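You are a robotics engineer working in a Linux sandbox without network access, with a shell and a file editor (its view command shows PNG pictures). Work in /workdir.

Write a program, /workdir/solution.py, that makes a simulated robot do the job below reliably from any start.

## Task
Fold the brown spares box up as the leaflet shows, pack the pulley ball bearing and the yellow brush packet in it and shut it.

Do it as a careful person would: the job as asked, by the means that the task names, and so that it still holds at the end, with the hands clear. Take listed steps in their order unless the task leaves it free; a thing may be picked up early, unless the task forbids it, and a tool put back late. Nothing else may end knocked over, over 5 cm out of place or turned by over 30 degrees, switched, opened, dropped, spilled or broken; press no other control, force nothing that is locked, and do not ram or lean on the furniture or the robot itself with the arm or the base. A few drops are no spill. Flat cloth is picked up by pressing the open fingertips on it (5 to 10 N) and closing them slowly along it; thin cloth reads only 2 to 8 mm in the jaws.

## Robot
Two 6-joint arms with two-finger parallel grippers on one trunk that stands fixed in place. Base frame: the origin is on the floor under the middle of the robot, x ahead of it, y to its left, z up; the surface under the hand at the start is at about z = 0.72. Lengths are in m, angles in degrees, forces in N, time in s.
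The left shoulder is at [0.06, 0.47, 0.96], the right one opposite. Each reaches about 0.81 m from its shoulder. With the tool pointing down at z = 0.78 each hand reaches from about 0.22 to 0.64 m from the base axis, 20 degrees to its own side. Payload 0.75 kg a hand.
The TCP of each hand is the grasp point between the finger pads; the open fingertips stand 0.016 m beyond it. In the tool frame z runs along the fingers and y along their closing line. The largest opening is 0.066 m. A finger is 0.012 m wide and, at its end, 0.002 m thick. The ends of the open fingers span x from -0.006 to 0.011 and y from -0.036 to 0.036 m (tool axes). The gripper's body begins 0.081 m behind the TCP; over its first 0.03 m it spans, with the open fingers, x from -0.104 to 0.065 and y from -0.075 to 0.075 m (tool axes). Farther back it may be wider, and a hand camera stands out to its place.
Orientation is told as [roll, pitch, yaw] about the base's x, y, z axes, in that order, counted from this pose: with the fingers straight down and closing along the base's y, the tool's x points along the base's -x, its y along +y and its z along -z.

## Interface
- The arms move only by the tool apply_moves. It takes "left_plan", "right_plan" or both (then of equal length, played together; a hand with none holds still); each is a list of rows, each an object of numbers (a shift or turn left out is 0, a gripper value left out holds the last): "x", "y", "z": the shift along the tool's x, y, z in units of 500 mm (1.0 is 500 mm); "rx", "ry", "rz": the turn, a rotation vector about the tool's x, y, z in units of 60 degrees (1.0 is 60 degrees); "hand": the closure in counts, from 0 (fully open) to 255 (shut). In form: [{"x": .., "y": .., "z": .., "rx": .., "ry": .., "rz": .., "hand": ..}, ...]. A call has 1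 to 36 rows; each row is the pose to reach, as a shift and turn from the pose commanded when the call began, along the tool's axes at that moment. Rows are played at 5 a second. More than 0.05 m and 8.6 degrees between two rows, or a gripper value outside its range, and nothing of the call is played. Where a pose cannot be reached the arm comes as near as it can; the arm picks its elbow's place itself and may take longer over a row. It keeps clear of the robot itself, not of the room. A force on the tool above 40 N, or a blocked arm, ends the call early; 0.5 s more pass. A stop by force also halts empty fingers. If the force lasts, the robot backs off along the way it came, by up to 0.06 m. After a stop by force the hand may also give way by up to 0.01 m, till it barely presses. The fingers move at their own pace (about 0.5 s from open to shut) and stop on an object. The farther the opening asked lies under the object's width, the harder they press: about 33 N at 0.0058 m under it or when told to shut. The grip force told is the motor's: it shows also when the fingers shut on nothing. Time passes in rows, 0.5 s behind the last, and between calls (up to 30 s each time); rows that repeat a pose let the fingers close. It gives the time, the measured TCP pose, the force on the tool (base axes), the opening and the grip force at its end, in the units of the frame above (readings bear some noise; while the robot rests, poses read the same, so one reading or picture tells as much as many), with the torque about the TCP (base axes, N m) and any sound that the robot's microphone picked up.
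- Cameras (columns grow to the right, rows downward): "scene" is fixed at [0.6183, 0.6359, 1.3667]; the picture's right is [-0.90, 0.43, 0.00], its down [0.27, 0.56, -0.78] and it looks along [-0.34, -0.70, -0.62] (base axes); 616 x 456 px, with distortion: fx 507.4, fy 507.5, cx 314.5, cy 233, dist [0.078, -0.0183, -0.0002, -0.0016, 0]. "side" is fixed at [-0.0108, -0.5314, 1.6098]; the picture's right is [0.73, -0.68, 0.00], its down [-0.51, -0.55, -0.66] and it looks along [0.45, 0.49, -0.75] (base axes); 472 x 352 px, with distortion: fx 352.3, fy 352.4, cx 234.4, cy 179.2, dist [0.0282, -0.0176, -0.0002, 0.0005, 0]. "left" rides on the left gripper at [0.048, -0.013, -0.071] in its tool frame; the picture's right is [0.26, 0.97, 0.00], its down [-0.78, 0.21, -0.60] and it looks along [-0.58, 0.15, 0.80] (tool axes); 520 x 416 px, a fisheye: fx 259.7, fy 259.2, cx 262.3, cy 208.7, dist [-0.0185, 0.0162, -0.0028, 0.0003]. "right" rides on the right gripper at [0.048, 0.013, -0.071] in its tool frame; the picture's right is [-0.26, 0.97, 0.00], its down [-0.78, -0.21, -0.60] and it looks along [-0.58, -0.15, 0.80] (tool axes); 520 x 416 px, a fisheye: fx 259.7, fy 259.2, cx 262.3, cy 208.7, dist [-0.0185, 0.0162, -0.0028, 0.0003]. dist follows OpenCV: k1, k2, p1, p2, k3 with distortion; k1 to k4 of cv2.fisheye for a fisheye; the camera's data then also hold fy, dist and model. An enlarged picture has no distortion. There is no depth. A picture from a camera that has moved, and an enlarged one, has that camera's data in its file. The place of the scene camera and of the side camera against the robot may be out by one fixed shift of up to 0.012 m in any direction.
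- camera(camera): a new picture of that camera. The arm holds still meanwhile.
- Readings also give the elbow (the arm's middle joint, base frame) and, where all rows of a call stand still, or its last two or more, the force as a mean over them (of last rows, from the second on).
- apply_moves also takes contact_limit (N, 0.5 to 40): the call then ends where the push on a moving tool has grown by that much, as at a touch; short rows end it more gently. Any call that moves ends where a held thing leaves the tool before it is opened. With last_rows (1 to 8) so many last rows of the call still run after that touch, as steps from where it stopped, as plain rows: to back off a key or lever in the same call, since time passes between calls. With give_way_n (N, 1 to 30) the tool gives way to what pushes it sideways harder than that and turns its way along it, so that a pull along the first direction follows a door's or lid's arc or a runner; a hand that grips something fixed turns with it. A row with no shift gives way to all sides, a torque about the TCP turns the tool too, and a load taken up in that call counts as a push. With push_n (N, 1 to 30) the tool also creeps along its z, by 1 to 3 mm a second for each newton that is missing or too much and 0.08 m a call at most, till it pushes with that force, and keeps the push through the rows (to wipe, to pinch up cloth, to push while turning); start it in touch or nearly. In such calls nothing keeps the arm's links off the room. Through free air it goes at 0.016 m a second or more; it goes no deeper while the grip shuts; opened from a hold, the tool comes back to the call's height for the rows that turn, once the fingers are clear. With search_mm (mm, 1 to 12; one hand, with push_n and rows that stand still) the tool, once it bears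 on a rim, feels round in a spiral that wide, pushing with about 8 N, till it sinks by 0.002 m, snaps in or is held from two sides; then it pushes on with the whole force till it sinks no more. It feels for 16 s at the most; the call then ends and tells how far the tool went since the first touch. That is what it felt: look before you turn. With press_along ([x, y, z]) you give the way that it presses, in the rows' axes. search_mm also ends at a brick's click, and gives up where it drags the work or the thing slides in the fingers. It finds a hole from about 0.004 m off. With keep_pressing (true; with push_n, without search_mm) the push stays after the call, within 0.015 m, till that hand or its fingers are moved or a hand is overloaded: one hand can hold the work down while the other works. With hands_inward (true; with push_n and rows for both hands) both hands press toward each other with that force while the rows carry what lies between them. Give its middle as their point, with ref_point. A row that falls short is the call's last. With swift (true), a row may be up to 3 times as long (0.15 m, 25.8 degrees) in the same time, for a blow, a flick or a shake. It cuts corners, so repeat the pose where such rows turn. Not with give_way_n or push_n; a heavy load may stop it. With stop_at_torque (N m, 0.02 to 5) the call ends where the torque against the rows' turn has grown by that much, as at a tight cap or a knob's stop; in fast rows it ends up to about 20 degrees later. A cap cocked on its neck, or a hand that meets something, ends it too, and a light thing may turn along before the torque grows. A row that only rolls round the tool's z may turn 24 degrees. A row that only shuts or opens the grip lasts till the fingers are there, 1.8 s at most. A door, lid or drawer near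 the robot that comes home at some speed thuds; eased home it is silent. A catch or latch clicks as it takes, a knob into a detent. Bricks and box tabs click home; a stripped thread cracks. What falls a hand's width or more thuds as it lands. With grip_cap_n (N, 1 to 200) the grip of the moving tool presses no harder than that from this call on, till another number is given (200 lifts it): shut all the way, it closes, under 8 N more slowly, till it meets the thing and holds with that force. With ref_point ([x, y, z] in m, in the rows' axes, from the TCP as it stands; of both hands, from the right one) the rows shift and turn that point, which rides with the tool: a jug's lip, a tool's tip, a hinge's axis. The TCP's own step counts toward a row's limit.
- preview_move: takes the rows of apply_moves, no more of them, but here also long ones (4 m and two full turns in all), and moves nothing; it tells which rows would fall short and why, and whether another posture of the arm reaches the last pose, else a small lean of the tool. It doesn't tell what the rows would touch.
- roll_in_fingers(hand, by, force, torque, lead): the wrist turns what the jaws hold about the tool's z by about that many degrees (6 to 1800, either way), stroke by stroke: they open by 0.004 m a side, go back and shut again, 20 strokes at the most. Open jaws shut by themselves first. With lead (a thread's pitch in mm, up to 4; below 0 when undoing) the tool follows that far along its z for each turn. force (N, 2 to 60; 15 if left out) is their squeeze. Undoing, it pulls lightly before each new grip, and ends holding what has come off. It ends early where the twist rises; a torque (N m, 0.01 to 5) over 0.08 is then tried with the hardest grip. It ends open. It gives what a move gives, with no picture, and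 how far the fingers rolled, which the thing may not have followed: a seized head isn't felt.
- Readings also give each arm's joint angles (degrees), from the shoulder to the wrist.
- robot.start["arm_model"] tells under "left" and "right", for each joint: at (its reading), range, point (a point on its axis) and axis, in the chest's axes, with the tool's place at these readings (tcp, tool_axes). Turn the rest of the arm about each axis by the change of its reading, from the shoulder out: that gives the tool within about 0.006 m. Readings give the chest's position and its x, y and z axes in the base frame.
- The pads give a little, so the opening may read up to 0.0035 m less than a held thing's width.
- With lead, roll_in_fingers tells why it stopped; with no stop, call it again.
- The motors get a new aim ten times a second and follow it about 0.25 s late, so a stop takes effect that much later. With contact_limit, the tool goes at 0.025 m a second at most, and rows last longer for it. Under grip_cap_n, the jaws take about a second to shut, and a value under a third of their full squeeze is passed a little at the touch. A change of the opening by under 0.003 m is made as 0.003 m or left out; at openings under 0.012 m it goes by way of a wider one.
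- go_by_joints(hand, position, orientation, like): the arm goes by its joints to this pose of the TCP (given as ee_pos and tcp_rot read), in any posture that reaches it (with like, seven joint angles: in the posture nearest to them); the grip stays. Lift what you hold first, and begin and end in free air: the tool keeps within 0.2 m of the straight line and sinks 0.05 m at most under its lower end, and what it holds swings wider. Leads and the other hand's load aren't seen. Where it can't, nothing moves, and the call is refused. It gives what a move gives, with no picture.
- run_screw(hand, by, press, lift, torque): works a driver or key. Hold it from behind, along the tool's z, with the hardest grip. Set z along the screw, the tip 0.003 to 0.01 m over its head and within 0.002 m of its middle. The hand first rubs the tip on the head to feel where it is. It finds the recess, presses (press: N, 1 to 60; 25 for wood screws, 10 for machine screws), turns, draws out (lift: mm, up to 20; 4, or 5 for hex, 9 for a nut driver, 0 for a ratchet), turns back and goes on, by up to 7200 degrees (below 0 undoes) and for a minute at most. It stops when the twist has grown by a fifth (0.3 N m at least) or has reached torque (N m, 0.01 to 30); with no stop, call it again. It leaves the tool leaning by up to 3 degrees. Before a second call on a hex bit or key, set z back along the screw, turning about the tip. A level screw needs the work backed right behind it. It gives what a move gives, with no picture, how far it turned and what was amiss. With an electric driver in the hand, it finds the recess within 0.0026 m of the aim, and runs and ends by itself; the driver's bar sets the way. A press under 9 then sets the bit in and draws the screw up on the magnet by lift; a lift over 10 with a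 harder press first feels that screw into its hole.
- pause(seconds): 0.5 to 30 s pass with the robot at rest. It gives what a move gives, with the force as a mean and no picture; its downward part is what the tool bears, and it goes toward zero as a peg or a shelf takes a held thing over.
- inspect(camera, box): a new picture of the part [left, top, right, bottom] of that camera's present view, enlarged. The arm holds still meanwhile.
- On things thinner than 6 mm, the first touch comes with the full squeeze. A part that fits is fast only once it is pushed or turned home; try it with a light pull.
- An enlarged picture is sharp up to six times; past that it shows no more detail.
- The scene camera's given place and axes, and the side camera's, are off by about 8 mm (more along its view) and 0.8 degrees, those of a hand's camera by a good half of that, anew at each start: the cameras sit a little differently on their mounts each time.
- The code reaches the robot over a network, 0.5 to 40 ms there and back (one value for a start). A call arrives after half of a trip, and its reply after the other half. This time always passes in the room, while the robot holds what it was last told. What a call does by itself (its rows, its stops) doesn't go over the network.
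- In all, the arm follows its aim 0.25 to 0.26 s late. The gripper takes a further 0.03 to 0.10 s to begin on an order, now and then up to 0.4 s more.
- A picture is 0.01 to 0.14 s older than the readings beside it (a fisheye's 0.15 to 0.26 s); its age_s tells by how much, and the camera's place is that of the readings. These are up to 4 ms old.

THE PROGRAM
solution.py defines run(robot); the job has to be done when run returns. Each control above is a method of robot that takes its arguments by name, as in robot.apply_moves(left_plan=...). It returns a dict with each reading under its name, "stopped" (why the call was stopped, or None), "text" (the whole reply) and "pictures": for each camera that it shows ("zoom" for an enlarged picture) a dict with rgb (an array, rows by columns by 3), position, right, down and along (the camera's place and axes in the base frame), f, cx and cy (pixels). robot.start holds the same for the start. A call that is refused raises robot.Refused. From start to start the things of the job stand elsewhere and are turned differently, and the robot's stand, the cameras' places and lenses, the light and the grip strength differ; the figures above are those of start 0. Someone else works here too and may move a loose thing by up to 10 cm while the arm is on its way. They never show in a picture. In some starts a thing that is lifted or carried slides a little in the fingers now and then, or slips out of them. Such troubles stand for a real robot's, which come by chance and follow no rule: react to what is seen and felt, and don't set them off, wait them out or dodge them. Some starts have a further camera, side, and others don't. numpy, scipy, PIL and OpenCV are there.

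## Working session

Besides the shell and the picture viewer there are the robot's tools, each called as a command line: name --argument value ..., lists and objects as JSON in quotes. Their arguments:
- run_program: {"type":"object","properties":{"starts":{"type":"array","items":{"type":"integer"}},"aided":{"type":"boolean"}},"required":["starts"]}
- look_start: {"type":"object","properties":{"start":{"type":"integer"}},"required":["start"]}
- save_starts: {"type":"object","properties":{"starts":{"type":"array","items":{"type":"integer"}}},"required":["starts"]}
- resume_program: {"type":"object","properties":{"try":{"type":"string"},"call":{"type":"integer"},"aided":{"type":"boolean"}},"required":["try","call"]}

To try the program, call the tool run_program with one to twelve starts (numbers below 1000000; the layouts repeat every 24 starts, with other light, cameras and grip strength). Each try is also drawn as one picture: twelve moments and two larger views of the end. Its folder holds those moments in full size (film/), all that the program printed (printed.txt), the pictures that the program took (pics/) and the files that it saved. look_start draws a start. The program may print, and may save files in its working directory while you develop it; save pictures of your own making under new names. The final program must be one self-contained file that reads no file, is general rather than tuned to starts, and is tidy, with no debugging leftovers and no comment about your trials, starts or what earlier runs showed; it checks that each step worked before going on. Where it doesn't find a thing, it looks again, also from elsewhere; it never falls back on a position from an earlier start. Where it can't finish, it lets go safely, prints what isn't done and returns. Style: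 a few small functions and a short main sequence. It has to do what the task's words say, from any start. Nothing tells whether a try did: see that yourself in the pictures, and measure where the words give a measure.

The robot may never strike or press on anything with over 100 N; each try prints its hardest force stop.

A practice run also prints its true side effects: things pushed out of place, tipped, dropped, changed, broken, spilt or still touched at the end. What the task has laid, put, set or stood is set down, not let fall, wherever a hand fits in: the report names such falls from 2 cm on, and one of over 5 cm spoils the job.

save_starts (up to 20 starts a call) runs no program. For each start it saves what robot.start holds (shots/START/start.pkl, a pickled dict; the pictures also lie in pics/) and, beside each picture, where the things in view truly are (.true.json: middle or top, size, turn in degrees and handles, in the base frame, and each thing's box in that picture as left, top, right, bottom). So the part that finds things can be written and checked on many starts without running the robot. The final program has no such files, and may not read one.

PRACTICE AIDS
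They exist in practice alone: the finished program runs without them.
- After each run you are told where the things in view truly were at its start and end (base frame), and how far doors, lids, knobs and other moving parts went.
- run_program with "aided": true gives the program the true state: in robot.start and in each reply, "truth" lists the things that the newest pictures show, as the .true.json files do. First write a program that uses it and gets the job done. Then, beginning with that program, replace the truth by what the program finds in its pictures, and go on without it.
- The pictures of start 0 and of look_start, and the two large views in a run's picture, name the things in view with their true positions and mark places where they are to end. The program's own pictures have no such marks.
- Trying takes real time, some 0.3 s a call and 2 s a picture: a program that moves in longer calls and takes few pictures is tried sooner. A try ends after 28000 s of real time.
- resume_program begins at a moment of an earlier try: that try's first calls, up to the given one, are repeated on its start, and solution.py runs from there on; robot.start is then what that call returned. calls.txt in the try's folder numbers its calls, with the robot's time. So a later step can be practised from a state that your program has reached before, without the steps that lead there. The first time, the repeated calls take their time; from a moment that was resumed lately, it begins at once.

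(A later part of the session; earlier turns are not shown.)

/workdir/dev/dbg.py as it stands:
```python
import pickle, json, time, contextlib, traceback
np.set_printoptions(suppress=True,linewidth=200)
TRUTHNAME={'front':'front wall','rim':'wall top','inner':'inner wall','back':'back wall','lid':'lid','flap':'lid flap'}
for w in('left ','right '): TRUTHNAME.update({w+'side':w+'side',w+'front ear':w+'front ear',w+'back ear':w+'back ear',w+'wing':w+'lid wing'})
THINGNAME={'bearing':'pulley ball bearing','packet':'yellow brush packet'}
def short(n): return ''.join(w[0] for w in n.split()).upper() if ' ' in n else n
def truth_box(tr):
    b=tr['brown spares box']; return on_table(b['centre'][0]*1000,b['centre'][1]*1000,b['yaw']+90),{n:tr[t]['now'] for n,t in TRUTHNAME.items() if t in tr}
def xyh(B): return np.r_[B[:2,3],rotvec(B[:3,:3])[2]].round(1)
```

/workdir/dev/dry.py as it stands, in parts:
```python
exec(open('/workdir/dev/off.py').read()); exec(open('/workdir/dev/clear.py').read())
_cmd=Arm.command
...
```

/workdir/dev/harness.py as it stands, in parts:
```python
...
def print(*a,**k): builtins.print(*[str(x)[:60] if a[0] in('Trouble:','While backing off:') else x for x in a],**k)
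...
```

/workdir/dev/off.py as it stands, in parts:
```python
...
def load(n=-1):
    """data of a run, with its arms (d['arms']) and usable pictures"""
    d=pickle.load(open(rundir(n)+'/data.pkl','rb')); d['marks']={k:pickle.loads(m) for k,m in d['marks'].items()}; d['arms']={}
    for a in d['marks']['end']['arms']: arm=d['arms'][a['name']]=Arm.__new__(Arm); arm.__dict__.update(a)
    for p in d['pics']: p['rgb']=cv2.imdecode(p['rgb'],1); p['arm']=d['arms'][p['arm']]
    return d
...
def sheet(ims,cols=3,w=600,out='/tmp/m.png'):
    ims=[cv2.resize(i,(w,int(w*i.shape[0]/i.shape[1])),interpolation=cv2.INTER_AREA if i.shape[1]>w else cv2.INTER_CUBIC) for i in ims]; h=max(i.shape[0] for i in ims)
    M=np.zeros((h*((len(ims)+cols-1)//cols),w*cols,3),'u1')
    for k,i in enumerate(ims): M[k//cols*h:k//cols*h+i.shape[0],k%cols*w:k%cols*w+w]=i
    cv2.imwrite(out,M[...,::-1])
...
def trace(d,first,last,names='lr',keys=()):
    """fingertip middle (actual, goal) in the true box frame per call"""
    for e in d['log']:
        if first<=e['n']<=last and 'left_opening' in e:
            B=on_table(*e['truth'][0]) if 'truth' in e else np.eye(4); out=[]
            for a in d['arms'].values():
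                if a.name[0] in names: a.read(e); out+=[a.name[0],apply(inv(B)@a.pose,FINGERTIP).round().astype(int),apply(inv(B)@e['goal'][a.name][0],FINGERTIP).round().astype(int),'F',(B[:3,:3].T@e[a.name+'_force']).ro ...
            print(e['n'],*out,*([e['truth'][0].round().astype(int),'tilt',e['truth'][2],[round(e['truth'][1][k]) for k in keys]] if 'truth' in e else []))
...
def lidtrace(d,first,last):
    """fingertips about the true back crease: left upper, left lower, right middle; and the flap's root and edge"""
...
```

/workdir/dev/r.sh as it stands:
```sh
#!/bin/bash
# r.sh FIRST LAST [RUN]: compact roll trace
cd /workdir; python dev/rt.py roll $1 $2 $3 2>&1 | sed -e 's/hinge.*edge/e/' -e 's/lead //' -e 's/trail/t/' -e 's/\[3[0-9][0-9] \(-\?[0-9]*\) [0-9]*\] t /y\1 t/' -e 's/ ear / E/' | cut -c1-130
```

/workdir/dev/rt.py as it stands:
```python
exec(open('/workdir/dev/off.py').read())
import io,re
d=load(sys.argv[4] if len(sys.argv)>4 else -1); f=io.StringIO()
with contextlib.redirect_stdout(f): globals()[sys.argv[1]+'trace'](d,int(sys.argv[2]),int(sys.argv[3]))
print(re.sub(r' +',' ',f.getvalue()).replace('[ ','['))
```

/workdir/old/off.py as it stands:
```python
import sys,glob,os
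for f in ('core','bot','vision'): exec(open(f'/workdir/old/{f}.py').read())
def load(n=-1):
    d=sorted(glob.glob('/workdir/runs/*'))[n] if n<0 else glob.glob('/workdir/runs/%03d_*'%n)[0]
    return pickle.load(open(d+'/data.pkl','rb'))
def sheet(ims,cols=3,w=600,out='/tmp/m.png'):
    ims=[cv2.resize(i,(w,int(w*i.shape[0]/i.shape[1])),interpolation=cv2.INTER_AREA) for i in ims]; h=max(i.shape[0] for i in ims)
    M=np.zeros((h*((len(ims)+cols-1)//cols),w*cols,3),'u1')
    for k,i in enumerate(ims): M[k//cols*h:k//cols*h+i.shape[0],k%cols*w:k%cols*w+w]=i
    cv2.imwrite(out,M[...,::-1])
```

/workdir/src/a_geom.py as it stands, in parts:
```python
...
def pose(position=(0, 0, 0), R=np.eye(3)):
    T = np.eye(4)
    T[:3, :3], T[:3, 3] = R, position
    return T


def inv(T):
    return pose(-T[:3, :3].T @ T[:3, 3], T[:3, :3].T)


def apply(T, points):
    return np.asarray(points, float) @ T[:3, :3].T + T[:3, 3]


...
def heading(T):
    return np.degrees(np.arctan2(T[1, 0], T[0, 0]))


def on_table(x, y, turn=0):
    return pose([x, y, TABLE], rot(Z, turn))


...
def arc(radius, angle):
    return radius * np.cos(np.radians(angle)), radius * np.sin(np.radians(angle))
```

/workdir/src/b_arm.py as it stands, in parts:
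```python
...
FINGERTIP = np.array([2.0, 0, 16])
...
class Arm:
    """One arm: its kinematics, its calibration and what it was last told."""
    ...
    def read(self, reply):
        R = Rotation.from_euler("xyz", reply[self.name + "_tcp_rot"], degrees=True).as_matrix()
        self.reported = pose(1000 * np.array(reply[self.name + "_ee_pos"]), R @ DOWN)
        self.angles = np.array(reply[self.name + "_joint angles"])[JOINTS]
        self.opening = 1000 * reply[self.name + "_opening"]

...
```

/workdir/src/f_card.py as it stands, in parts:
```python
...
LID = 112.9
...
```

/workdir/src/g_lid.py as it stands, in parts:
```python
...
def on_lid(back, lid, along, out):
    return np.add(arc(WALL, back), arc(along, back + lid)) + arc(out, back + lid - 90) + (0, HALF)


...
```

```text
truly, parts that move: brown spares box left back ear turns from 90 (shut) to 0 (open) degrees: 0 at the start, -25.3 to 150.4 on the way, 89.2 at the end; brown spares box left lid wing turns from 90 (shut) to 0 (open) degrees: 0 at the start, 0 to 163.2 on the way, 95.9 at the end; brown spares box left side turns from 90 (shut) to 0 (open) degrees: 0 at the start, -0.1 to 145 on the way, 88.7 at the end; brown spares box back wall turns from 90 (shut) to 0 (open) degrees: -0 at the start, -0.2 to 91 on the way, 86.6 at the end; brown spares box lid turns from 90 (shut) to 0 (open) degrees: -0 at the start, -0.1 to 92 on the way, 92 at the end; brown spares box lid flap turns from 90 (shut) to 0 (open) degrees: 0 at the start, 0 to 106.1 on the way, 87 at the end; brown spares box left front ear turns from 90 (shut) to 0 (open) degrees: -0 at the start, -25.3 to 151 on the way, 89.5 at the end; brown spares box right side turns from 90 (shut) to 0 (open) degrees: 0 at the start, -0.1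 to 148 on the way, 90.2 at the end

start 69: the program ran to its end; ended at 1153 s after 573 calls; force stops 0; side effects: none; picture: runs/070_start69/film.png
truly, at the start (base frame, m): brown spares box middle [0.377, 0.069, 0.721], turned -61.0 degrees; pulley ball bearing middle [0.311, 0.265, 0.731], turned -132.0 degrees; brown spares box inside top [0.379, 0.07, 0.723], turned -61.0 degrees; yellow brush packet middle [0.549, -0.236, 0.731], turned -103.0 degrees; brown spares box right front ear middle [0.353, -0.059, 0.721], turned to -0.0 degrees (shut 90.0, open 0.0); brown spares box right side middle [0.426, -0.02, 0.721], turned to 0.0 degrees (shut 90.0, open 0.0); brown spares box wall top middle [0.286, 0.019, 0.721], turned to -0.0 degrees (shut 90.0, open 0.0); brown spares box front wall middle [0.306, 0.03, 0.721], turned to -0.0 degrees (shut 90.0, open 0.0); brown spares box inner wall middle [0.266, 0.008, 0.721], turned to 0.0 degrees (shut 90.0, open 0.0); brown spares box left back ear middle [0.399, 0.196, 0.721], turned to 0.0 degrees (shut 90.0, open 0.0); brown spares box right back ear middle [0.496, 0.019, 0.721], turned to 0.0 degrees (shut 90.0, open 0.0); brown spares box left side middle [0.328, 0.158, 0.721], turned to 0.0 degrees (shut 90.0, open 0.0); brown spares box left lid wing middle [0.473, 0.226, 0.721], turned to 0.0 degrees (shut 90.0, open 0.0); brown spares box left front ear middle [0.256, 0.118, 0.721], turned to -0.0 degrees (shut 90.0, open 0.0); brown spares box back wall middle [0.448, 0.108, 0.721], turned to -0.0 degrees (shut 90.0, open 0.0); brown spares box lid middle [0.515, 0.144, 0.721], turned to -0.0 degrees (shut 90.0, open 0.0)
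truly, at the end (base frame, m): brown spares box middle [0.313, -0.013, 0.721], turned -14.0 degrees; pulley ball bearing middle [0.288, 0.004, 0.734], turned -45.0 degrees; brown spares box inside top [0.313, -0.012, 0.723], turned -14.0 degrees; yellow brush packet middle [0.343, -0.01, 0.734], turned 37.0 degrees; brown spares box wall top middle [0.299, -0.07, 0.761], turned to 87.0 degrees (shut 90.0, open 0.0); brown spares box right front ear middle [0.355, -0.084, 0.741], turned to 89.5 degrees (shut 90.0, open 0.0); brown spares box front wall middle [0.298, -0.074, 0.741], turned to 89.2 degrees (shut 90.0, open 0.0); brown spares box lid flap middle [0.301, -0.062, 0.748], turned to 86.9 degrees (shut 90.0, open 0.0); brown spares box inner wall middle [0.3, -0.067, 0.742], turned to 92.0 degrees (shut 90.0, open 0.0); brown spares box back wall middle [0.328, 0.048, 0.741], turned to 86.6 degrees (shut 90.0, open 0.0); brown spares box left back ear middle [0.269, 0.058, 0.741], turned to 89.2 degrees (shut 90.0, open 0.0); brown spares box right back ear middle [0.384, 0.029, 0.741], turned to 89.2 degrees (shut 90.0, open 0.0); brown spares box left front ear middle [0.243, -0.057, 0.741], turned to 89.5 degrees (shut 90.0, open 0.0); brown spares box right lid wing middle [0.388, -0.027, 0.748], turned to 94.7 degrees (shut 90.0, open 0.0); brown spares box right side middle [0.392, -0.033, 0.741], turned to 89.9 degrees (shut 90.0, open 0.0); brown spares box lid middle [0.315, -0.006, 0.762], turned to 92.0 degrees (shut 90.0, open 0.0)
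truly, parts that move: brown spares box right front ear turns from 90 (shut) to 0 (open) degrees: -0 at the start, -49.9 to 149.9 on the way, 89.5 at the end; brown spares box right side turns from 90 (shut) to 0 (open) degrees: 0 at the start, -0.1 to 151.8 on the way, 89.9 at the end; brown spares box wall top turns from 90 (shut) to 0 (open) degrees: -0 at the start, -0 to 108 on the way, 87 at the end; brown spares box front wall turns from 90 (shut) to 0 (open) degrees: -0 at the start, -0.4 to 91.9 on the way, 89.2 at the end; brown spares box inner wall turns from 90 (shut) to 0 (open) degrees: 0 at the start, 0 to 109.1 on the way, 92 at the end; brown spares box left back ear turns from 90 (shut) to 0 (open) degrees: 0 at the start, -27.3 to 150.1 on the way, 89.2 at the end; brown spares box right back ear turns from 90 (shut) to 0 (open) degrees: 0 at the start, -49.9 to 151.5 on the way, 89.2 at the end; brown spares box left side turns from 90 (shut) to 0 (open) degrees: 0 at the start, 0 to 145.7 on the way, 88.7 at the end
```

```bash
cd /workdir && python dev/summ.py 070
```

```text
== 070_start42 |0@49 |1@62 |2@75 0 0 0 0 0 0 0 calls 167 sim 288 real 313 cpu
    s: #46 spot bearing 0.44 NO
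    2: Trouble: the right arm cannot reach [479. 35. 747.]
    #88 look [436.1 133.3 28.7] off [7.1 -1.7 -0.3] pur 1.00 LS=-1(0) LFE=2(-0) LBE=1(0)
    2: Trouble: the right arm cannot reach [479. 35. 747.]
    2: Trouble: the right arm cannot reach [479. 35. 747.]
    #114 look [436.1 133.4 28.7] off [7.1 -1.6 -0.3] pur 1.00 LS=-1(0) LFE=1(-0) LBE=1(0)
    2: Trouble: the right arm cannot reach [479. 35. 747.]
    #127 look [436.1 133.2 28.7] off [7.1 -1.8 -0.3] pur 1.00 LS=-0(0) LFE=-0(-0) LBE=0(0)
    2: Trouble: the right arm cannot reach [479. 34. 747.]
    2: Trouble: the right arm cannot reach [479. 34. 747.]
    #153 look [436.1 133.3 28.7] off [7.1 -1.7 -0.3] pur 1.00 LS=-1(0) LFE=0(-0) LBE=1(0)
    2: Trouble: the right arm cannot reach [479. 35. 747.]
    #166 look [436.2 133.4 28.7] off [7.2 -1.6 -0.3] pur 1.00 LS=-0(0) LFE=-1(-0) LBE=0(0)
    2: Not done: fold up the left side, fold up the right side, fold in the left front ear, fold in the left back ear, fold in the right front ear, fold in t
    2: END front=-0 rim=-0 inner=0 back=-0 lid=-0 flap=0 LS=0 LFE=-0 LBE=0 LW=0 RS=0 RFE=-0 RBE=0 RW=0
== 070_start44 |0@46 |1@59 |2@72 21 85 |3@116 28 87 |4@149 85 |5@177 86 |6@192 89 |7@219 89 |8@234 1/5/21 38/5/20 |9@267 cc 89/80/99 |10@319 6 36 46 |11@381 28 93 |12@425 42 95 |13@457 |14@475 |15@493 36/0 |16@524 87/94/86 The box is folded, packed and  calls 576 sim 1162 real 1563 c
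    16: END front=89 rim=82 inner=97 back=87 lid=94 flap=86 LS=89 LFE=90 LBE=89 LW=94 RS=89 RFE=90 RBE=89 RW=93
== 070_start46 |0@46 |1@59 |2@72 16 82 |3@114 8 25 86 |4@164 88 |5@191 89 |6@206 86 |7@233 87 |8@248 3/8/4 40/8/4 |9@280 50/52/11 50/52/11 cc 89/83/96 |10@384 6 18 49 |11@446 27 93 |12@491 38 95 |13@523 |14@541 |15@559 35/0 |16@590 50/36/47 50/36/47 51/42/51 51/41/51 51/43/52 51/43/52 52 51/44/54 51/44/54 54 85/80/86 calls 1009 sim 1852 real 2665 
    #82 look [321.1 10.3 2.8] off [7.1 0.3 -0.2] pur 0.99
    #100 look [321.8 11.2 2.8] off [7.8 1.2 -0.2] pur 0.99 LS=18(16) LFE=0(0) LBE=-1(0)
    #114 look [322.3 12.1 2.7] off [7.3 1.1 -0.3] pur 0.98 LS=79(82) LFE=-0(-0) LBE=4(-0)
    #164 look [323.3 9.4 2.9] off [7.3 0.4 -0.1] pur 0.98 RS=85(86) RFE=-5(-11) RBE=8(-11) LS=78(82)
    9: * call 306 stopped row 3 (right hand): the force on the tool passed its limit at 40
    #433 look [335.1 -24.8 85.7] off [7.1 0.2 -0.3] pur 0.99 flap=19(18)
    #458 look [278.2 78. -12. ] off [7.2 0. 0. ] pur 0.98 LS=84(88)
    #556 look [273.5 77.6 -12.2] off [7.5 -0.4 -0.2] pur 0.97 RW=97(92) LS=84(88)
    #571 look [316.1 0.3 79.1] off [7.1 -0.7 0.1] pur 0.99
    #590 look [314.2 -1.7 77. ] off [7.2 1.3 0. ] pur 0.98 back=39(35) lid=-5(0)
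    16: Trouble: the flap has not gone in behind the front wall
    #647 look [310.8 -21.9 75.7] off [7.8 2.1 -0.3] pur 0.98 back=86(50) lid=-4(36) flap=43(47) rim=80(85) inner=99(94) LS=84(88)
    #660 look [316.7 -2.7 80.9] off [8.7 -0.7 -0.1] pur 0.96 back=86(50) lid=-4(36) flap=43(47) rim=80(85) inner=99(94) LS=83(88)
    16: * call 702 stopped row 3 (left hand): the force on the tool passed its limit at 40
    #714 look [317.2 -21.1 79.9] off [8.2 -0.1 -0.1] pur 0.95 back=76(51) lid=14(42) flap=40(51) rim=80(88) inner=99(91) LS=83(89)
    #726 look [317.8 -0.9 80.8] off [7.8 0.1 -0.2] pur 0.95 back=76(51) lid=14(41) flap=40(51) rim=80(88) inner=99(91) LS=83(89)
    16: Trouble: the flap has not gone in behind the front wall
    16: * call 815 stopped row 5 (left hand): the force on the tool passed its limit at 40
    #827 look [316.3 -33.4 79.1] off [7.3 -1.4 0.1] pur 0.96 back=51(51) lid=46(43) flap=26(52) rim=80(89) inner=99(90)
    #839 look [318.1 -3.5 80.8] off [7.1 -1.5 -0.2] pur 0.96 flap=27(52) rim=80(89) inner=99(90) LS=85(89)
    16: Trouble: the flap has not gone in behind the front wall
    16: Trouble: the flap has not gone in behind the front wall
    #954 look [317.4 -1.6 80.5] off [7.4 -0.6 0.5] pur 0.95 flap=36(54) LW=97(93) rim=80(90) inner=99(88)
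    16: * call 996 stopped row 5 (left hand): the force on the tool passed its limit at 40
    #1008 look [319.8 -17.2 78.6] off [7.8 -1.2 -0.4] pur 0.99 back=81(85) lid=86(80) flap=62(86) LW=97(93) rim=80(91) inner=99(88) LS=85(89)
    16: Not done: shut the lid
    16: END front=89 rim=91 inner=88 back=85 lid=80 flap=86 LS=89 LFE=90 LBE=89 LW=93 RS=90 RFE=90 RBE=89 RW=91
== 070_start47 |0@46 |1@59 |2@72 6 27 86 |3@132 8 28 85 |4@182 85 |5@210 85 |6@225 86 |7@252 86 |8@267 0/4/22 39/4/20 |9@301 cc 89/79/99 |10@361 7 25 45 |11@424 26 92 |12@469 21 96 |13@502 |14@520 |15@538 36/0 |16@569 90/94/86 The box is folded, packed and  calls 617 sim 1231 real 1653 c
    16: END front=89 rim=83 inner=97 back=90 lid=94 flap=86 LS=89 LFE=90 LBE=90 LW=95 RS=89 RFE=90 RBE=90 RW=92
== 070_start48 |0@46 |1@59 |2@72 7 22 86 |3@132 27 88 |4@165 85 |5@193 90 |6@208 -18 89 |7@235 90 |8@250 4/7/1 40/13/1 |9@283 cc 89/83/96 |10@329 8 30 48 |11@391 25 96 |12@436 40 95 |13@468 |14@486 |15@504 36/0 |16@535 87/93/86 The box is folded, packed and  calls 581 sim 1173 real 1560 c
    16: END front=89 rim=83 inner=96 back=87 lid=93 flap=86 LS=89 LFE=90 LBE=89 LW=94 RS=90 RFE=90 RBE=89 RW=95
== 070_start49 |0@46 |1@59 |2@72 7 25 87 |3@132 7 25 86 |4@184 89 |5@212 89 |6@227 -12 89 |7@254 87 |8@269 6/5/1 42/9/0 |9@302 cc 89/84/95 |10@361 8 33 49 |11@423 28 94 |12@467 38 97 |13@499 |14@517 |15@535 36/0 |16@566 87/96/84 The box is folded, packed and  calls 614 sim 1219 real 1633 c
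    16: END front=89 rim=87 inner=92 back=87 lid=96 flap=84 LS=90 LFE=90 LBE=90 LW=96 RS=90 RFE=90 RBE=90 RW=93
== 070_start51 |0@46 |1@59 |2@72 16 87 |3@115 32 88 |4@148 90 |5@176 89 |6@191 89 |7@218 90 |8@233 1/4/23 38/4/23 |9@266 cc 89/82/97 |10@313 17 53 |11@357 27 98 |12@402 40 98 |13@434 |14@452 |15@470 37/0 |16@501 87/93/86 The box is folded, packed and  calls 546 sim 1130 real 1558 c
    16: END front=89 rim=85 inner=94 back=87 lid=93 flap=86 LS=89 LFE=90 LBE=89 LW=97 RS=90 RFE=90 RBE=89 RW=98
== 070_start52 |0@49 |1@62 |2@75 6 26 86 |3@135 7 32 87 |4@185 -11 89 |5@212 85 |6@227 90 |7@254 -7 88 |8@285 1/5/21 37/6/20 |9@319 cc 89/82/97 |10@371 21 46 |11@415 25 92 |12@460 39 96 |13@492 |14@510 |15@528 36/0 |16@559 51/42/57 86/91/88 The box is folded, packed and  calls 661 sim 1296 real 1808 c
    s: #46 spot bearing 0.43 NO
    7: Trouble: the left hand has no hold of the card
    16: Trouble: the flap has not gone in behind the front wall
    16: END front=89 rim=88 inner=91 back=86 lid=91 flap=88 LS=89 LFE=90 LBE=89 LW=95 RS=90 RFE=90 RBE=89 RW=92
== 070_start54 |0@46 |1@59 |2@72 8 20 86 |3@133 7 24 87 |4@185 -12 88 |5@213 89 |6@228 -16 89 |7@255 -8 88 |8@286 3/9/1 40/13/0 |9@319 cc 89/83/96 |10@368 6 35 47 |11@429 27 92 |12@474 39 96 |13@506 |14@524 |15@542 36/0 |16@573 87/93/86 The box is folded, packed and  calls 621 sim 1251 real 1639 c
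    7: Trouble: the left hand has no hold of the card
    16: END front=89 rim=85 inner=94 back=87 lid=93 flap=86 LS=89 LFE=90 LBE=89 LW=95 RS=90 RFE=90 RBE=89 RW=91
== 070_start57 |0@46 |1@59 |2@59 7 28 87 |3@120 32 86 |4@152 89 |5@180 90 |6@195 90 |7@222 87 |8@237 3/8/5 40/10/4 |9@269 cc 89/86/93 |10@317 6 32 49 |11@378 29 94 |12@423 42 96 |13@455 |14@473 |15@491 36/0 |16@522 87/93/86 The box is folded, packed and  calls 569 sim 1152 real 1634 c
    16: END front=89 rim=87 inner=92 back=87 lid=93 flap=86 LS=89 LFE=90 LBE=89 LW=96 RS=90 RFE=90 RBE=89 RW=93
== 070_start65 |0@46 |1@59 |2@59 6 27 86 |3@120 6 23 87 |4@171 86 |5@199 85 |6@214 90 |7@241 90 |8@256 -0/5/23 33/6/25 |9@289 cc 89/84/95 |10@336 15 26 47 |11@400 8 36 96 |12@463 43 97 |13@496 |14@514 |15@532 35/0 |16@563 87/92/87 The box is folded, packed and  calls 613 sim 1210 real 1622 c
    16: END front=89 rim=85 inner=94 back=87 lid=92 flap=87 LS=89 LFE=90 LBE=89 LW=96 RS=90 RFE=90 RBE=89 RW=96
== 070_start69 |0@46 |1@59 |2@59 34 86 |3@102 35 89 |4@134 85 |5@161 86 |6@176 -24 89 |7@203 -12 86 |8@234 2/7/7 40/11/5 |9@266 cc 89/84/95 |10@315 5 31 48 |11@377 28 96 |12@422 43 95 |13@455 |14@473 |15@491 37/0 |16@522 87/92/87 The box is folded, packed and  calls 573 sim 1153 real 1562 c
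    7: Trouble: the left hand has no hold of the card
    #522 look [314.2 1.9 78.3] off [2.2 7.9 0.3] pur 0.99 back=42(37) lid=-7(0) rim=80(85) inner=99(94) LBE=85(89)
    16: END front=89 rim=87 inner=92 back=87 lid=92 flap=87 LS=89 LFE=90 LBE=89 LW=94 RS=90 RFE=90 RBE=89 RW=95
```

```bash
cd /workdir
cp -r src old/v2_070 ; python - <<'EOF'
exec(open('/workdir/dev/off.py').read())
import io,re
for r,a,b in (('070_start46',596,636),):
    d=load(r); f=io.StringIO()
    with contextlib.redirect_stdout(f): lidtrace(d,a,b)
    print(re.sub(r' +',' ',f.getvalue()).replace('[ ','['))
EOF
```

```text
596 Lup [71 61] Llo [121 18] [126 20] F [2 -6] R [-85 30] [-89 27] F [-4 17] | 52 2 41 [90 124] [87 155] [308 -3 77] t 0
597 Lup [37 89] Llo [87 47] [94 45] F [3 -8] R [-85 30] [-89 27] F [-5 18] | 67 5 41 [51 145] [39 173] [308 -3 77] t 0
598 Lup [8 98] Llo [59 55] [65 54] F [3 -4] R [-84 30] [-89 27] F [-4 17] | 83 6 41 [8 153] [-12 177] [308 -3 77] t 0
599 Lup [-26 86] Llo [24 44] [25 47] F [8 3] R [-84 30] [-89 27] F [0 18] | 91 28 41 [-55 140] [-84 150] [308 -3 77] t 0
600 Lup [-29 85] Llo [22 43] [21 45] F [7 5] R [-84 30] [-89 27] F [1 18] | 91 31 41 [-60 136] [-90 145] [308 -3 77] t 0
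601 Lup [-29 85] Llo [22 42] [21 45] F [6 5] R [-84 30] [-89 27] F [-5 6] | 91 32 41 [-61 136] [-90 145] [308 -3 77] t 0
602 Lup [-27 85] Llo [24 43] [23 45] F [5 4] R [-83 29] [-87 27] F [-4 6] | 91 30 41 [-58 138] [-87 147] [308 -5 77] t 0
603 Lup [-22 85] Llo [28 43] [29 45] F [4 4] R [-118 73] [-119 73] F [9 -8] | 91 25 41 [-50 142] [-78 154] [306 -10 76] t 0
604 Lup [-22 86] Llo [29 43] [29 45] F [4 4] R [-144 28] [-143 30] F [-7 4] | 91 25 41 [-49 142] [-78 155] [307 -10 75] t 0
605 Lup [-21 86] Llo [30 43] [30 45] F [4 4] R [-126 3] [-125 7] F [-6 16] | 91 25 41 [-49 143] [-77 155] [307 -11 75] t 0
606 Lup [-30 80] Llo [21 37] [21 37] F [7 6] R [-126 3] [-124 7] F [-8 20] | 91 36 41 [-68 131] [-98 137] [306 -11 75] t 0
607 Lup [-50 72] Llo [-1 28] [13 27] F [10 4] R [-126 3] [-126 7] F [-9 16] | 91 55 41 [-94 104] [-125 100] [301 -9 78] t 0
608 Lup [-49 72] Llo [-1 26] [-1 27] F [8 7] R [-127 3] [-126 7] F [-2 14] | 91 55 41 [-93 105] [-124 101] [305 -9 77] t 0
609 Lup [-48 72] Llo [-1 26] [0 27] F [6 5] R [-160 53] [-160 53] F [6 -9] | 91 54 41 [-93 105] [-124 102] [305 -10 77] t 0
610 Lup [-48 72] Llo [0 27] [0 27] F [6 6] R [-131 120] [-131 122] F [-7 3] | 91 54 41 [-93 105] [-124 102] [306 -11 77] t 0
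611 Lup [-48 73] Llo [-1 27] [0 27] F [5 5] R [-124 100] [-124 102] F [-7 4] | 91 54 41 [-93 106] [-124 102] [306 -11 77] t 0
612 Lup [-48 72] Llo [0 27] [3 27] F [6 4] R [-120 94] [-120 96] F [-6 5] | 91 54 41 [-92 106] [-123 103] [304 -13 76] t 0
613 Lup [-47 73] Llo [0 27] [4 27] F [4 4] R [-118 94] [-119 96] F [-6 1] | 91 53 41 [-92 107] [-123 104] [304 -14 76] t 0
614 Lup [-47 73] Llo [1 27] [4 27] F [4 5] R [-117 95] [-119 96] F [-2 3] | 90 53 41 [-91 107] [-122 105] [304 -14 76] t 0
615 Lup [-47 73] Llo [0 27] [4 27] F [1 3] R [-116 86] [-116 87] F [-7 5] | 90 53 42 [-92 107] [-122 104] [304 -14 77] t 0
616 Lup [-46 73] Llo [1 27] [4 27] F [0 4] R [-116 86] [-116 87] F [-6 4] | 91 53 42 [-91 107] [-122 104] [304 -14 77] t 0
617 Lup [-46 73] Llo [1 27] [3 27] F [1 3] R [-116 86] [-116 87] F [-5 4] | 91 53 42 [-91 108] [-122 106] [305 -14 77] t 0
618 Lup [-44 70] Llo [4 25] [3 27] F [2 -1] R [-114 77] [-112 80] F [-10 5] | 89 56 47 [-91 106] [-122 100] [305 -14 77] t 0
619 Lup [-44 70] Llo [4 25] [3 27] F [3 -1] R [-114 76] [-112 80] F [-11 3] | 89 56 49 [-91 106] [-121 99] [305 -14 77] t 0
620 Lup [-44 70] Llo [4 25] [3 27] F [0 -2] R [-114 75] [-112 80] F [-12 6] | 90 54 53 [-92 106] [-121 97] [305 -14 77] t 0
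621 Lup [-43 71] Llo [6 27] [4 27] F [7 -3] R [-109 71] [-107 75] F [-13 4] | 91 52 67 [-90 109] [-117 93] [305 -15 77] t 0
622 Lup [-42 72] Llo [6 28] [7 27] F [4 -4] R [-106 70] [-104 75] F [-13 3] | 91 51 74 [-89 111] [-114 92] [304 -17 76] t 0
623 Lup [-43 73] Llo [6 29] [7 27] F [7 -4] R [-107 70] [-104 75] F [-12 3] | 91 50 76 [-88 111] [-113 93] [304 -17 76] t 0
624 Lup [-44 71] Llo [8 31] [12 27] F [6 -4] R [-102 60] [-102 64] F [-3 4] | 91 53 90 [-91 108] [-109 83] [301 -22 76] t 0
625 Lup [-44 71] Llo [8 31] [12 27] F [6 -3] R [-102 60] [-102 64] F [-4 2] | 91 53 90 [-91 108] [-110 83] [301 -22 76] t 0
626 Lup [-46 73] Llo [7 33] [12 27] F [6 -2] R [-103 60] [-102 64] F [-1 1] | 91 53 89 [-91 108] [-110 83] [301 -22 76] t 0
627 Lup [-48 69] Llo [7 33] [12 27] F [8 4] R [-105 52] [-103 54] F [0 4] | 90 58 89 [-96 101] [-112 75] [301 -22 76] t 0
628 Lup [-48 69] Llo [8 33] [12 27] F [6 4] R [-106 50] [-103 54] F [-1 4] | 90 58 89 [-96 100] [-113 74] [301 -22 76] t 0
629 Lup [-48 69] Llo [8 33] [12 27] F [5 4] R [-107 50] [-104 54] F [-2 1] | 90 58 84 [-96 100] [-115 76] [302 -22 77] t 0
630 Lup [-48 65] Llo [10 33] [12 27] F [11 10] R [-109 41] [-105 45] F [-2 5] | 86 67 78 [-98 91] [-118 67] [302 -22 77] t 0
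631 Lup [-48 64] Llo [10 33] [12 27] F [9 10] R [-110 41] [-105 45] F [-8 6] | 86 67 78 [-98 91] [-118 67] [303 -22 77] t 0
632 Lup [-48 64] Llo [10 33] [12 27] F [12 10] R [-110 41] [-105 45] F [-10 7] | 86 67 78 [-98 91] [-118 67] [303 -22 77] t 0
633 Lup [-51 64] Llo [9 37] [12 27] F [16 22] R [-110 41] [-105 45] F [-9 5] | 91 63 88 [-102 90] [-116 63] [303 -22 77] t 0
634 Lup [-51 64] Llo [9 39] [12 27] F [18 25] R [-110 41] [-105 45] F [-8 6] | 91 63 88 [-102 90] [-117 63] [303 -22 77] t 0
635 Lup [-51 64] Llo [11 40] [12 27] F [16 29] R [-110 41] [-105 45] F [-8 6] | 91 64 88 [-102 89] [-117 62] [303 -22 76] t 0
636 Lup [-51 63] Llo [11 40] [11 40] F [-6 -2] R [-109 41] [-110 41] F [-2 1] | 91 64 88 [-102 90] [-116 62] [303 -22 76] t 0
```

```bash
cd /workdir && python - <<'EOF'
exec(open('/workdir/dev/off.py').read())
d=load('070_start46')
P=[p for p in d['pics'] if 584<=p['n']<=650]
print([(p['n'],p['arm'].name) for p in P])
sheet([p['rgb'] for p in P[:4]],2,640)
for e in d['log']:
    if e['n'] in (590,600,612,623,635,647) and 'truth' in e: print(e['n'],{short(k):round(v) for k,v in e['truth'][1].items()})
t=P[0]['truth']
B=truth_box(t)[0]
for k in THINGNAME.values(): print(k,apply(inv(B),np.array(t[k]['centre'])*1000).round(),t[k]['yaw']-heading(B),t[k].get('tilt'))
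EOF
```

```text
[(588, 'left'), (590, 'right'), (645, 'left'), (647, 'right')]
590 {'front': 89, 'rim': 84, 'inner': 95, 'back': 35, 'lid': 0, 'flap': 42, 'LS': 88, 'LFE': 90, 'LBE': 89, 'LW': 95, 'RS': 90, 'RFE': 90, 'RBE': 89, 'RW': 92}
600 {'front': 89, 'rim': 84, 'inner': 95, 'back': 91, 'lid': 31, 'flap': 41, 'LS': 88, 'LFE': 90, 'LBE': 90, 'LW': 95, 'RS': 90, 'RFE': 90, 'RBE': 90, 'RW': 92}
612 {'front': 89, 'rim': 84, 'inner': 95, 'back': 91, 'lid': 54, 'flap': 41, 'LS': 88, 'LFE': 90, 'LBE': 91, 'LW': 95, 'RS': 90, 'RFE': 90, 'RBE': 91, 'RW': 92}
623 {'front': 89, 'rim': 84, 'inner': 95, 'back': 91, 'lid': 50, 'flap': 76, 'LS': 88, 'LFE': 90, 'LBE': 90, 'LW': 95, 'RS': 90, 'RFE': 90, 'RBE': 90, 'RW': 92}
635 {'front': 89, 'rim': 84, 'inner': 94, 'back': 91, 'lid': 64, 'flap': 88, 'LS': 88, 'LFE': 90, 'LBE': 90, 'LW': 95, 'RS': 90, 'RFE': 90, 'RBE': 90, 'RW': 92}
647 {'front': 89, 'rim': 85, 'inner': 94, 'back': 50, 'lid': 36, 'flap': 47, 'LS': 88, 'LFE': 90, 'LBE': 90, 'LW': 95, 'RS': 90, 'RFE': 90, 'RBE': 89, 'RW': 92}
pulley ball bearing [11. 25. 14.] 30.0 0
yellow brush packet [  6. -29.  14.] -211.0 0
```

View /tmp/m.png

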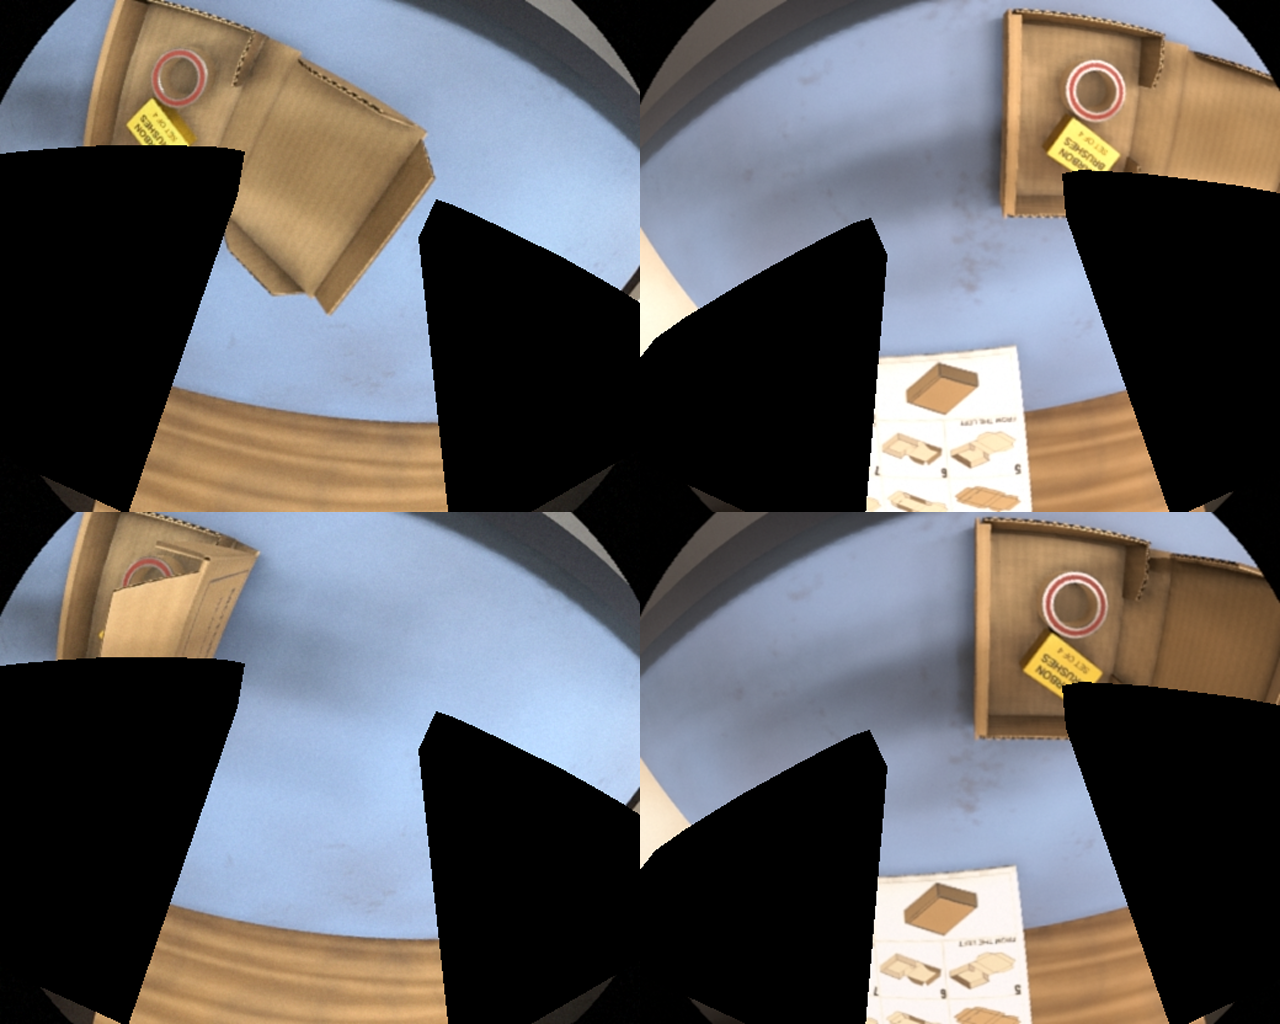

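```bash
cd /workdir && cat > dev/hook.py <<'EOF'
exec(open('/workdir/dev/off.py').read())
# hook position (along, out) on the true flap during the first tuck of each run
for r in sorted(glob.glob('/workdir/runs/%s_*'%sys.argv[1])):
    d=pickle.load(open(r+'/data.pkl','rb'))
    if 16 not in d['marks']: continue
    m={k:pickle.loads(v) for k,v in d['marks'].items()}; A={}
    for a in m['end']['arms']: arm=A[a['name']]=Arm.__new__(Arm); arm.__dict__.update(a)
    out=[]; go=None
    for e in d['log']:
        if e['n']>m[16]['n'] and 'left_opening' in e and 'goal' in e:
            R=A['right']; R.read(e); L=A['left']; L.read(e); F=on_table(*e['truth'][0])@pose([61.5,0,0]); a=e['truth'][1]; b,l,f=a['back'],a['lid'],a['flap']
            t=apply(inv(F)@R.pose,FINGERTIP)[::2]; v=t-on_lid(b,l,LID,0); s,o=np.dot(v,arc(1,b+l+f)),np.dot(v,arc(1,b+l+f-90))
            if go is None and b>85 and l>45 and t[1]>100 and R.opening<3: go=0; lo=apply(inv(F)@L.pose,FINGERTIP+33*Y)[::2]; out.append('Llo%s'%lo.round().astype(int))
            if go is not None:
                if go in(0,1,2,4,7,10,13,16): out.append('%.0f/%.0f(%.0f,%.0f)'%(b+l-90,f,s,o))
                go+=1
                if go>16: break
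    print(r[14:],*out)
EOF
python dev/hook.py 070; python dev/hook.py 066
```

```text
070_start44 Llo[ 1 27] 56/38(34,21) 56/41(29,2) 56/53(27,1) 56/53(26,2) 57/72(26,0) 61/89(28,0) 65/98(28,1) 68/95(32,-1)
070_start46 Llo[ 0 27] 55/41(37,19) 55/41(32,-2) 54/41(28,-9) 54/41(26,-10) 53/42(27,-20) 54/53(31,-23) 51/76(40,-22) 53/89(45,-20)
070_start47 Llo[ 1 27] 56/37(36,19) 56/42(28,3) 56/55(25,3) 56/56(25,3) 61/76(24,3) 70/97(29,3) 81/90(-11,34) 82/96(-19,29)
070_start48 Llo[ 1 27] 55/39(36,17) 55/50(31,2) 55/60(30,2) 58/91(29,3) 59/103(30,3) 61/97(39,-2) 79/92(21,3) 90/86(-30,33)
070_start49 Llo[ 2 26] 56/40(33,20) 56/42(27,1) 57/55(25,1) 57/55(24,1) 61/94(26,-1) 65/99(28,-0) 72/92(33,-2) 84/89(-20,34)
070_start51 Llo[ 1 27] 57/42(34,22) 57/47(29,4) 58/57(28,4) 59/97(25,4) 61/108(25,5) 65/104(29,5) 84/89(11,5) 89/87(-30,36)
070_start52 Llo[ 3 26] 56/38(33,20) 56/42(28,1) 56/54(29,0) 56/75(28,-0) 60/101(26,-1) 63/97(32,-2) 66/83(37,-8) 68/88(40,-7)
070_start54 Llo[ 3 27] 56/38(33,21) 56/42(27,2) 56/54(25,1) 56/55(24,1) 61/92(26,-1) 66/100(28,-1) 68/95(32,-2) 81/90(-13,33)
070_start57 Llo[ 0 28] 55/38(38,17) 55/42(33,-2) 54/52(32,-4) 56/84(35,-2) 55/106(36,-1) 65/90(40,-3) 69/86(41,-5) 86/88(-22,35)
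070_start65 Llo[ 0 28] 55/38(36,17) 55/48(30,3) 56/58(28,3) 56/59(29,3) 60/95(27,4) 63/101(35,2) 66/94(38,-1) 70/88(38,-2)
070_start69 Llo[ 8 28] 55/39(32,17) 55/41(25,-4) 54/53(26,-6) 54/75(30,-7) 56/87(32,-7) 61/101(34,-7) 64/94(38,-9) 72/88(32,-5)
066_start33 Llo[10 26] 49/37(45,42) 49/37(37,23) 50/37(33,18) 47/37(30,13) 46/38(19,3) 51/47(9,2) 58/46(9,2) 64/45(7,2)
066_start34 Llo[ 0 26] 57/40(31,24) 57/40(28,3) 57/50(25,3) 57/50(25,3) 62/88(24,3) 66/100(26,2) 69/100(30,3) 80/90(19,3)
066_start35 Llo[-1 27] 56/39(35,22) 56/41(30,3) 56/56(29,2) 56/55(27,3) 57/68(27,2) 61/70(27,2) 61/90(27,3) 65/96(31,3)
066_start36 Llo[ 2 28] 55/39(35,18) 55/48(29,2) 55/58(28,2) 56/80(28,1) 60/98(28,1) 63/104(33,1) 68/100(33,-0) 82/90(-14,34)
066_start37 Llo[-2 27] 57/38(37,21) 57/40(32,2) 57/48(26,2) 57/52(26,2) 59/69(26,3) 63/84(25,3) 71/96(27,3) 73/92(33,2)
066_start39 Llo[ 3 27] 56/38(32,21) 56/44(27,2) 56/53(25,2) 56/54(24,2) 57/74(24,1) 62/86(24,1) 71/100(26,1) 73/94(32,-1)
066_start40 Llo[-2 28] 55/40(36,20) 55/49(33,4) 56/58(30,5) 56/58(30,5) 56/81(28,5) 62/89(26,6) 66/101(27,7) 68/99(32,4)
066_start45 Llo[ 8 27] 56/40(27,20) 56/44(22,2) 56/57(22,-0) 56/57(21,-0) 62/91(21,-3) 75/100(28,-3) 81/97(17,-3) 87/88(-25,27)
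```

```bash
cd /workdir && dev/r.sh 289 308 070_start46; python - <<'EOF'
exec(open('/workdir/dev/off.py').read())
for r,a in (('070_start52',254),('070_start54',255),('070_start69',203),('070_start57',222)):
    d=load(r); print(r); trace(d,a+3,a+8,'l',('right back ear','right side'))
EOF
```

```text
289 [37 2] [38 3] t [39 1] F [-5 14] op2 | -0 65 7 E89 e [53 42] y15 t0 
290 [37 2] [38 3] t [40 2] F [6 16] op2 | -0 81 9 E89 e [40 45] y15 t0 
291 [36 3] [36 2] t [38 4] F [13 21] op2 | -0 105 14 E89 e [20 40] y15 t0 
292 [36 3] [36 2] t [38 4] F [12 22] op2 | -0 107 13 E89 e [19 40] y15 t0 
293 [20 35] [17 36] t [22 36] F [15 2] op2 | 54 49 3 E89 e [11 75] y15 t0 
294 [1 42] [0 41] t [4 43] F [19 3] op2 | 83 23 1 E89 e [-7 82] y15 t0 
295 [1 42] [0 41] t [3 42] F [16 3] op2 | 84 22 1 E89 e [-8 82] y15 t0 
296 [20 34] [22 32] t [23 35] F [-15 -4] op2 | 52 54 2 E89 e [10 74] y15 t0 
297 [2 29] [4 26] t [41 41] F [-9 -4] op40 | 41 52 2 E89 e [25 70] y15 t0 
298 [-16 82] [-15 82] t [22 95] F [1 -6] op40 | 41 52 2 E89 e [25 70] y14 t0 
299 [37 84] [36 83] t [68 76] F [-9 -4] op32 | 41 52 2 E89 e [25 70] y14 t0 
300 [36 48] [34 50] t [58 24] F [-2 2] op32 | 41 52 2 E89 e [25 70] y14 t0 
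301 [18 47] [16 49] t [35 20] F [6 6] op32 | 54 53 4 E89 e [8 74] y14 t0 
302 [-8 52] [-4 51] t [9 25] F [7 6] op32 | 78 62 5 E89 e [-26 66] y14 t0 
303 [-19 52] [-18 52] t [-2 24] F [11 7] op33 | 91 54 5 E99 e [-38 62] y14 t0 
304 [-24 47] [-23 45] t [-2 24] F [9 1] op32 | 92 64 11 E103 e [-43 52] y14 t0 
305 [-25 45] [-23 39] t [-2 22] F [19 27] op33 | 92 65 18 E103 e [-44 47] y14 t0 
306 [-23 44] [-20 34] t [-2 22] F [3 3] op30 | 92 65 25 E102 e [-44 42] y15 t0 
307 [-14 46] [-14 43] t [6 24] F [0 -1] op29 | 80 78 13 E91 e [-36 48] y24 t0 
308 [-11 52] [-12 51] t [24 16] F [2 -1] op50 | 70 70 12 E89 e [-25 59] y33 t0 

070_start52
257 l [ 96 -78  29] [ 93 -73  27] F [4 2 7] op36 [333  14  89] tilt 0 [-6, 65]
258 l [ 93 -73  25] [ 93 -73  27] F [-1 -1  3] op0 [333  14  89] tilt 0 [-7, 72]
259 l [ 93 -73  25] [ 93 -73  25] F [2 3 2] op0 [333  14  89] tilt 0 [-7, 72]
260 l [ 93 -73  25] [ 93 -73  25] F [3 2 0] op0 [333  14  89] tilt 0 [-7, 72]
261 l [ 93 -76  58] [ 93 -75  60] F [-1 -1 -7] op0 [333  14  89] tilt 0 [-7, 72]
262 l [ 93 -77  99] [ 93 -75 100] F [-1 -2 -6] op0 [333  14  89] tilt 0 [-7, 72]
070_start54
258 l [ 97 -78  31] [ 94 -75  26] F [5 2 7] op36 [333  10  90] tilt 0 [-10, 70]
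259 l [ 95 -73  24] [ 94 -75  26] F [6 5 2] op0 [333  10  90] tilt 0 [-8, 76]
260 l [ 96 -71  23] [ 95 -72  24] F [-6 -7 -3] op0 [334  10  90] tilt 0 [-8, 76]
261 l [ 96 -71  23] [ 95 -72  24] F [-3 -2 -2] op0 [334  10  90] tilt 0 [-8, 76]
262 l [ 95 -74  59] [ 95 -75  59] F [-1 -1 -7] op0 [333  10  90] tilt 0 [-8, 76]
263 l [ 94 -74 100] [ 95 -75  99] F [-2 -1 -6] op0 [333  10  90] tilt 0 [-8, 76]
070_start69
206 l [ 99 -87  29] [ 97 -82  26] F [5 3 8] op36 [328  11  90] tilt 0 [-14, 68]
207 l [103 -96  31] [ 97 -82  26] F [4 0 9] op0 [328  11  90] tilt 0 [-5, 72]
208 l [104 -97  31] [103 -96  31] F [4 4 0] op0 [328  11  90] tilt 0 [-7, 72]
209 l [104 -97  31] [103 -96  31] F [4 2 0] op0 [328  11  90] tilt 0 [-9, 74]
210 l [104 -98  64] [104 -97  66] F [-2 -2 -6] op0 [328  10  90] tilt 0 [-12, 74]
211 l [104 -98 104] [104 -97 106] F [-1 -1 -6] op0 [328  10  90] tilt 0 [-12, 74]
070_start57
225 l [ 90 -78  26] [ 90 -78  26] F [2 1 4] op36 [331  17  90] tilt 0 [-12, 86]
226 l [ 91 -78  25] [ 90 -78  26] F [5 6 4] op2 [331  17  90] tilt 0 [7, 86]
227 l [ 28 -66  27] [ 26 -65  27] F [10  9  2] op2 [331  17  90] tilt 0 [150, 85]
228 l [ 28 -66  26] [ 26 -65  27] F [3 2 3] op2 [331  17  90] tilt 0 [151, 86]
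229 l [ 59 -49  28] [ 58 -48  28] F [-10 -10  -5] op2 [331  17  90] tilt 0 [87, 86]
230 l [ 59 -49  28] [ 58 -48  28] F [-11 -10  -6] op24 [331  17  90] tilt 0 [87, 86]
```

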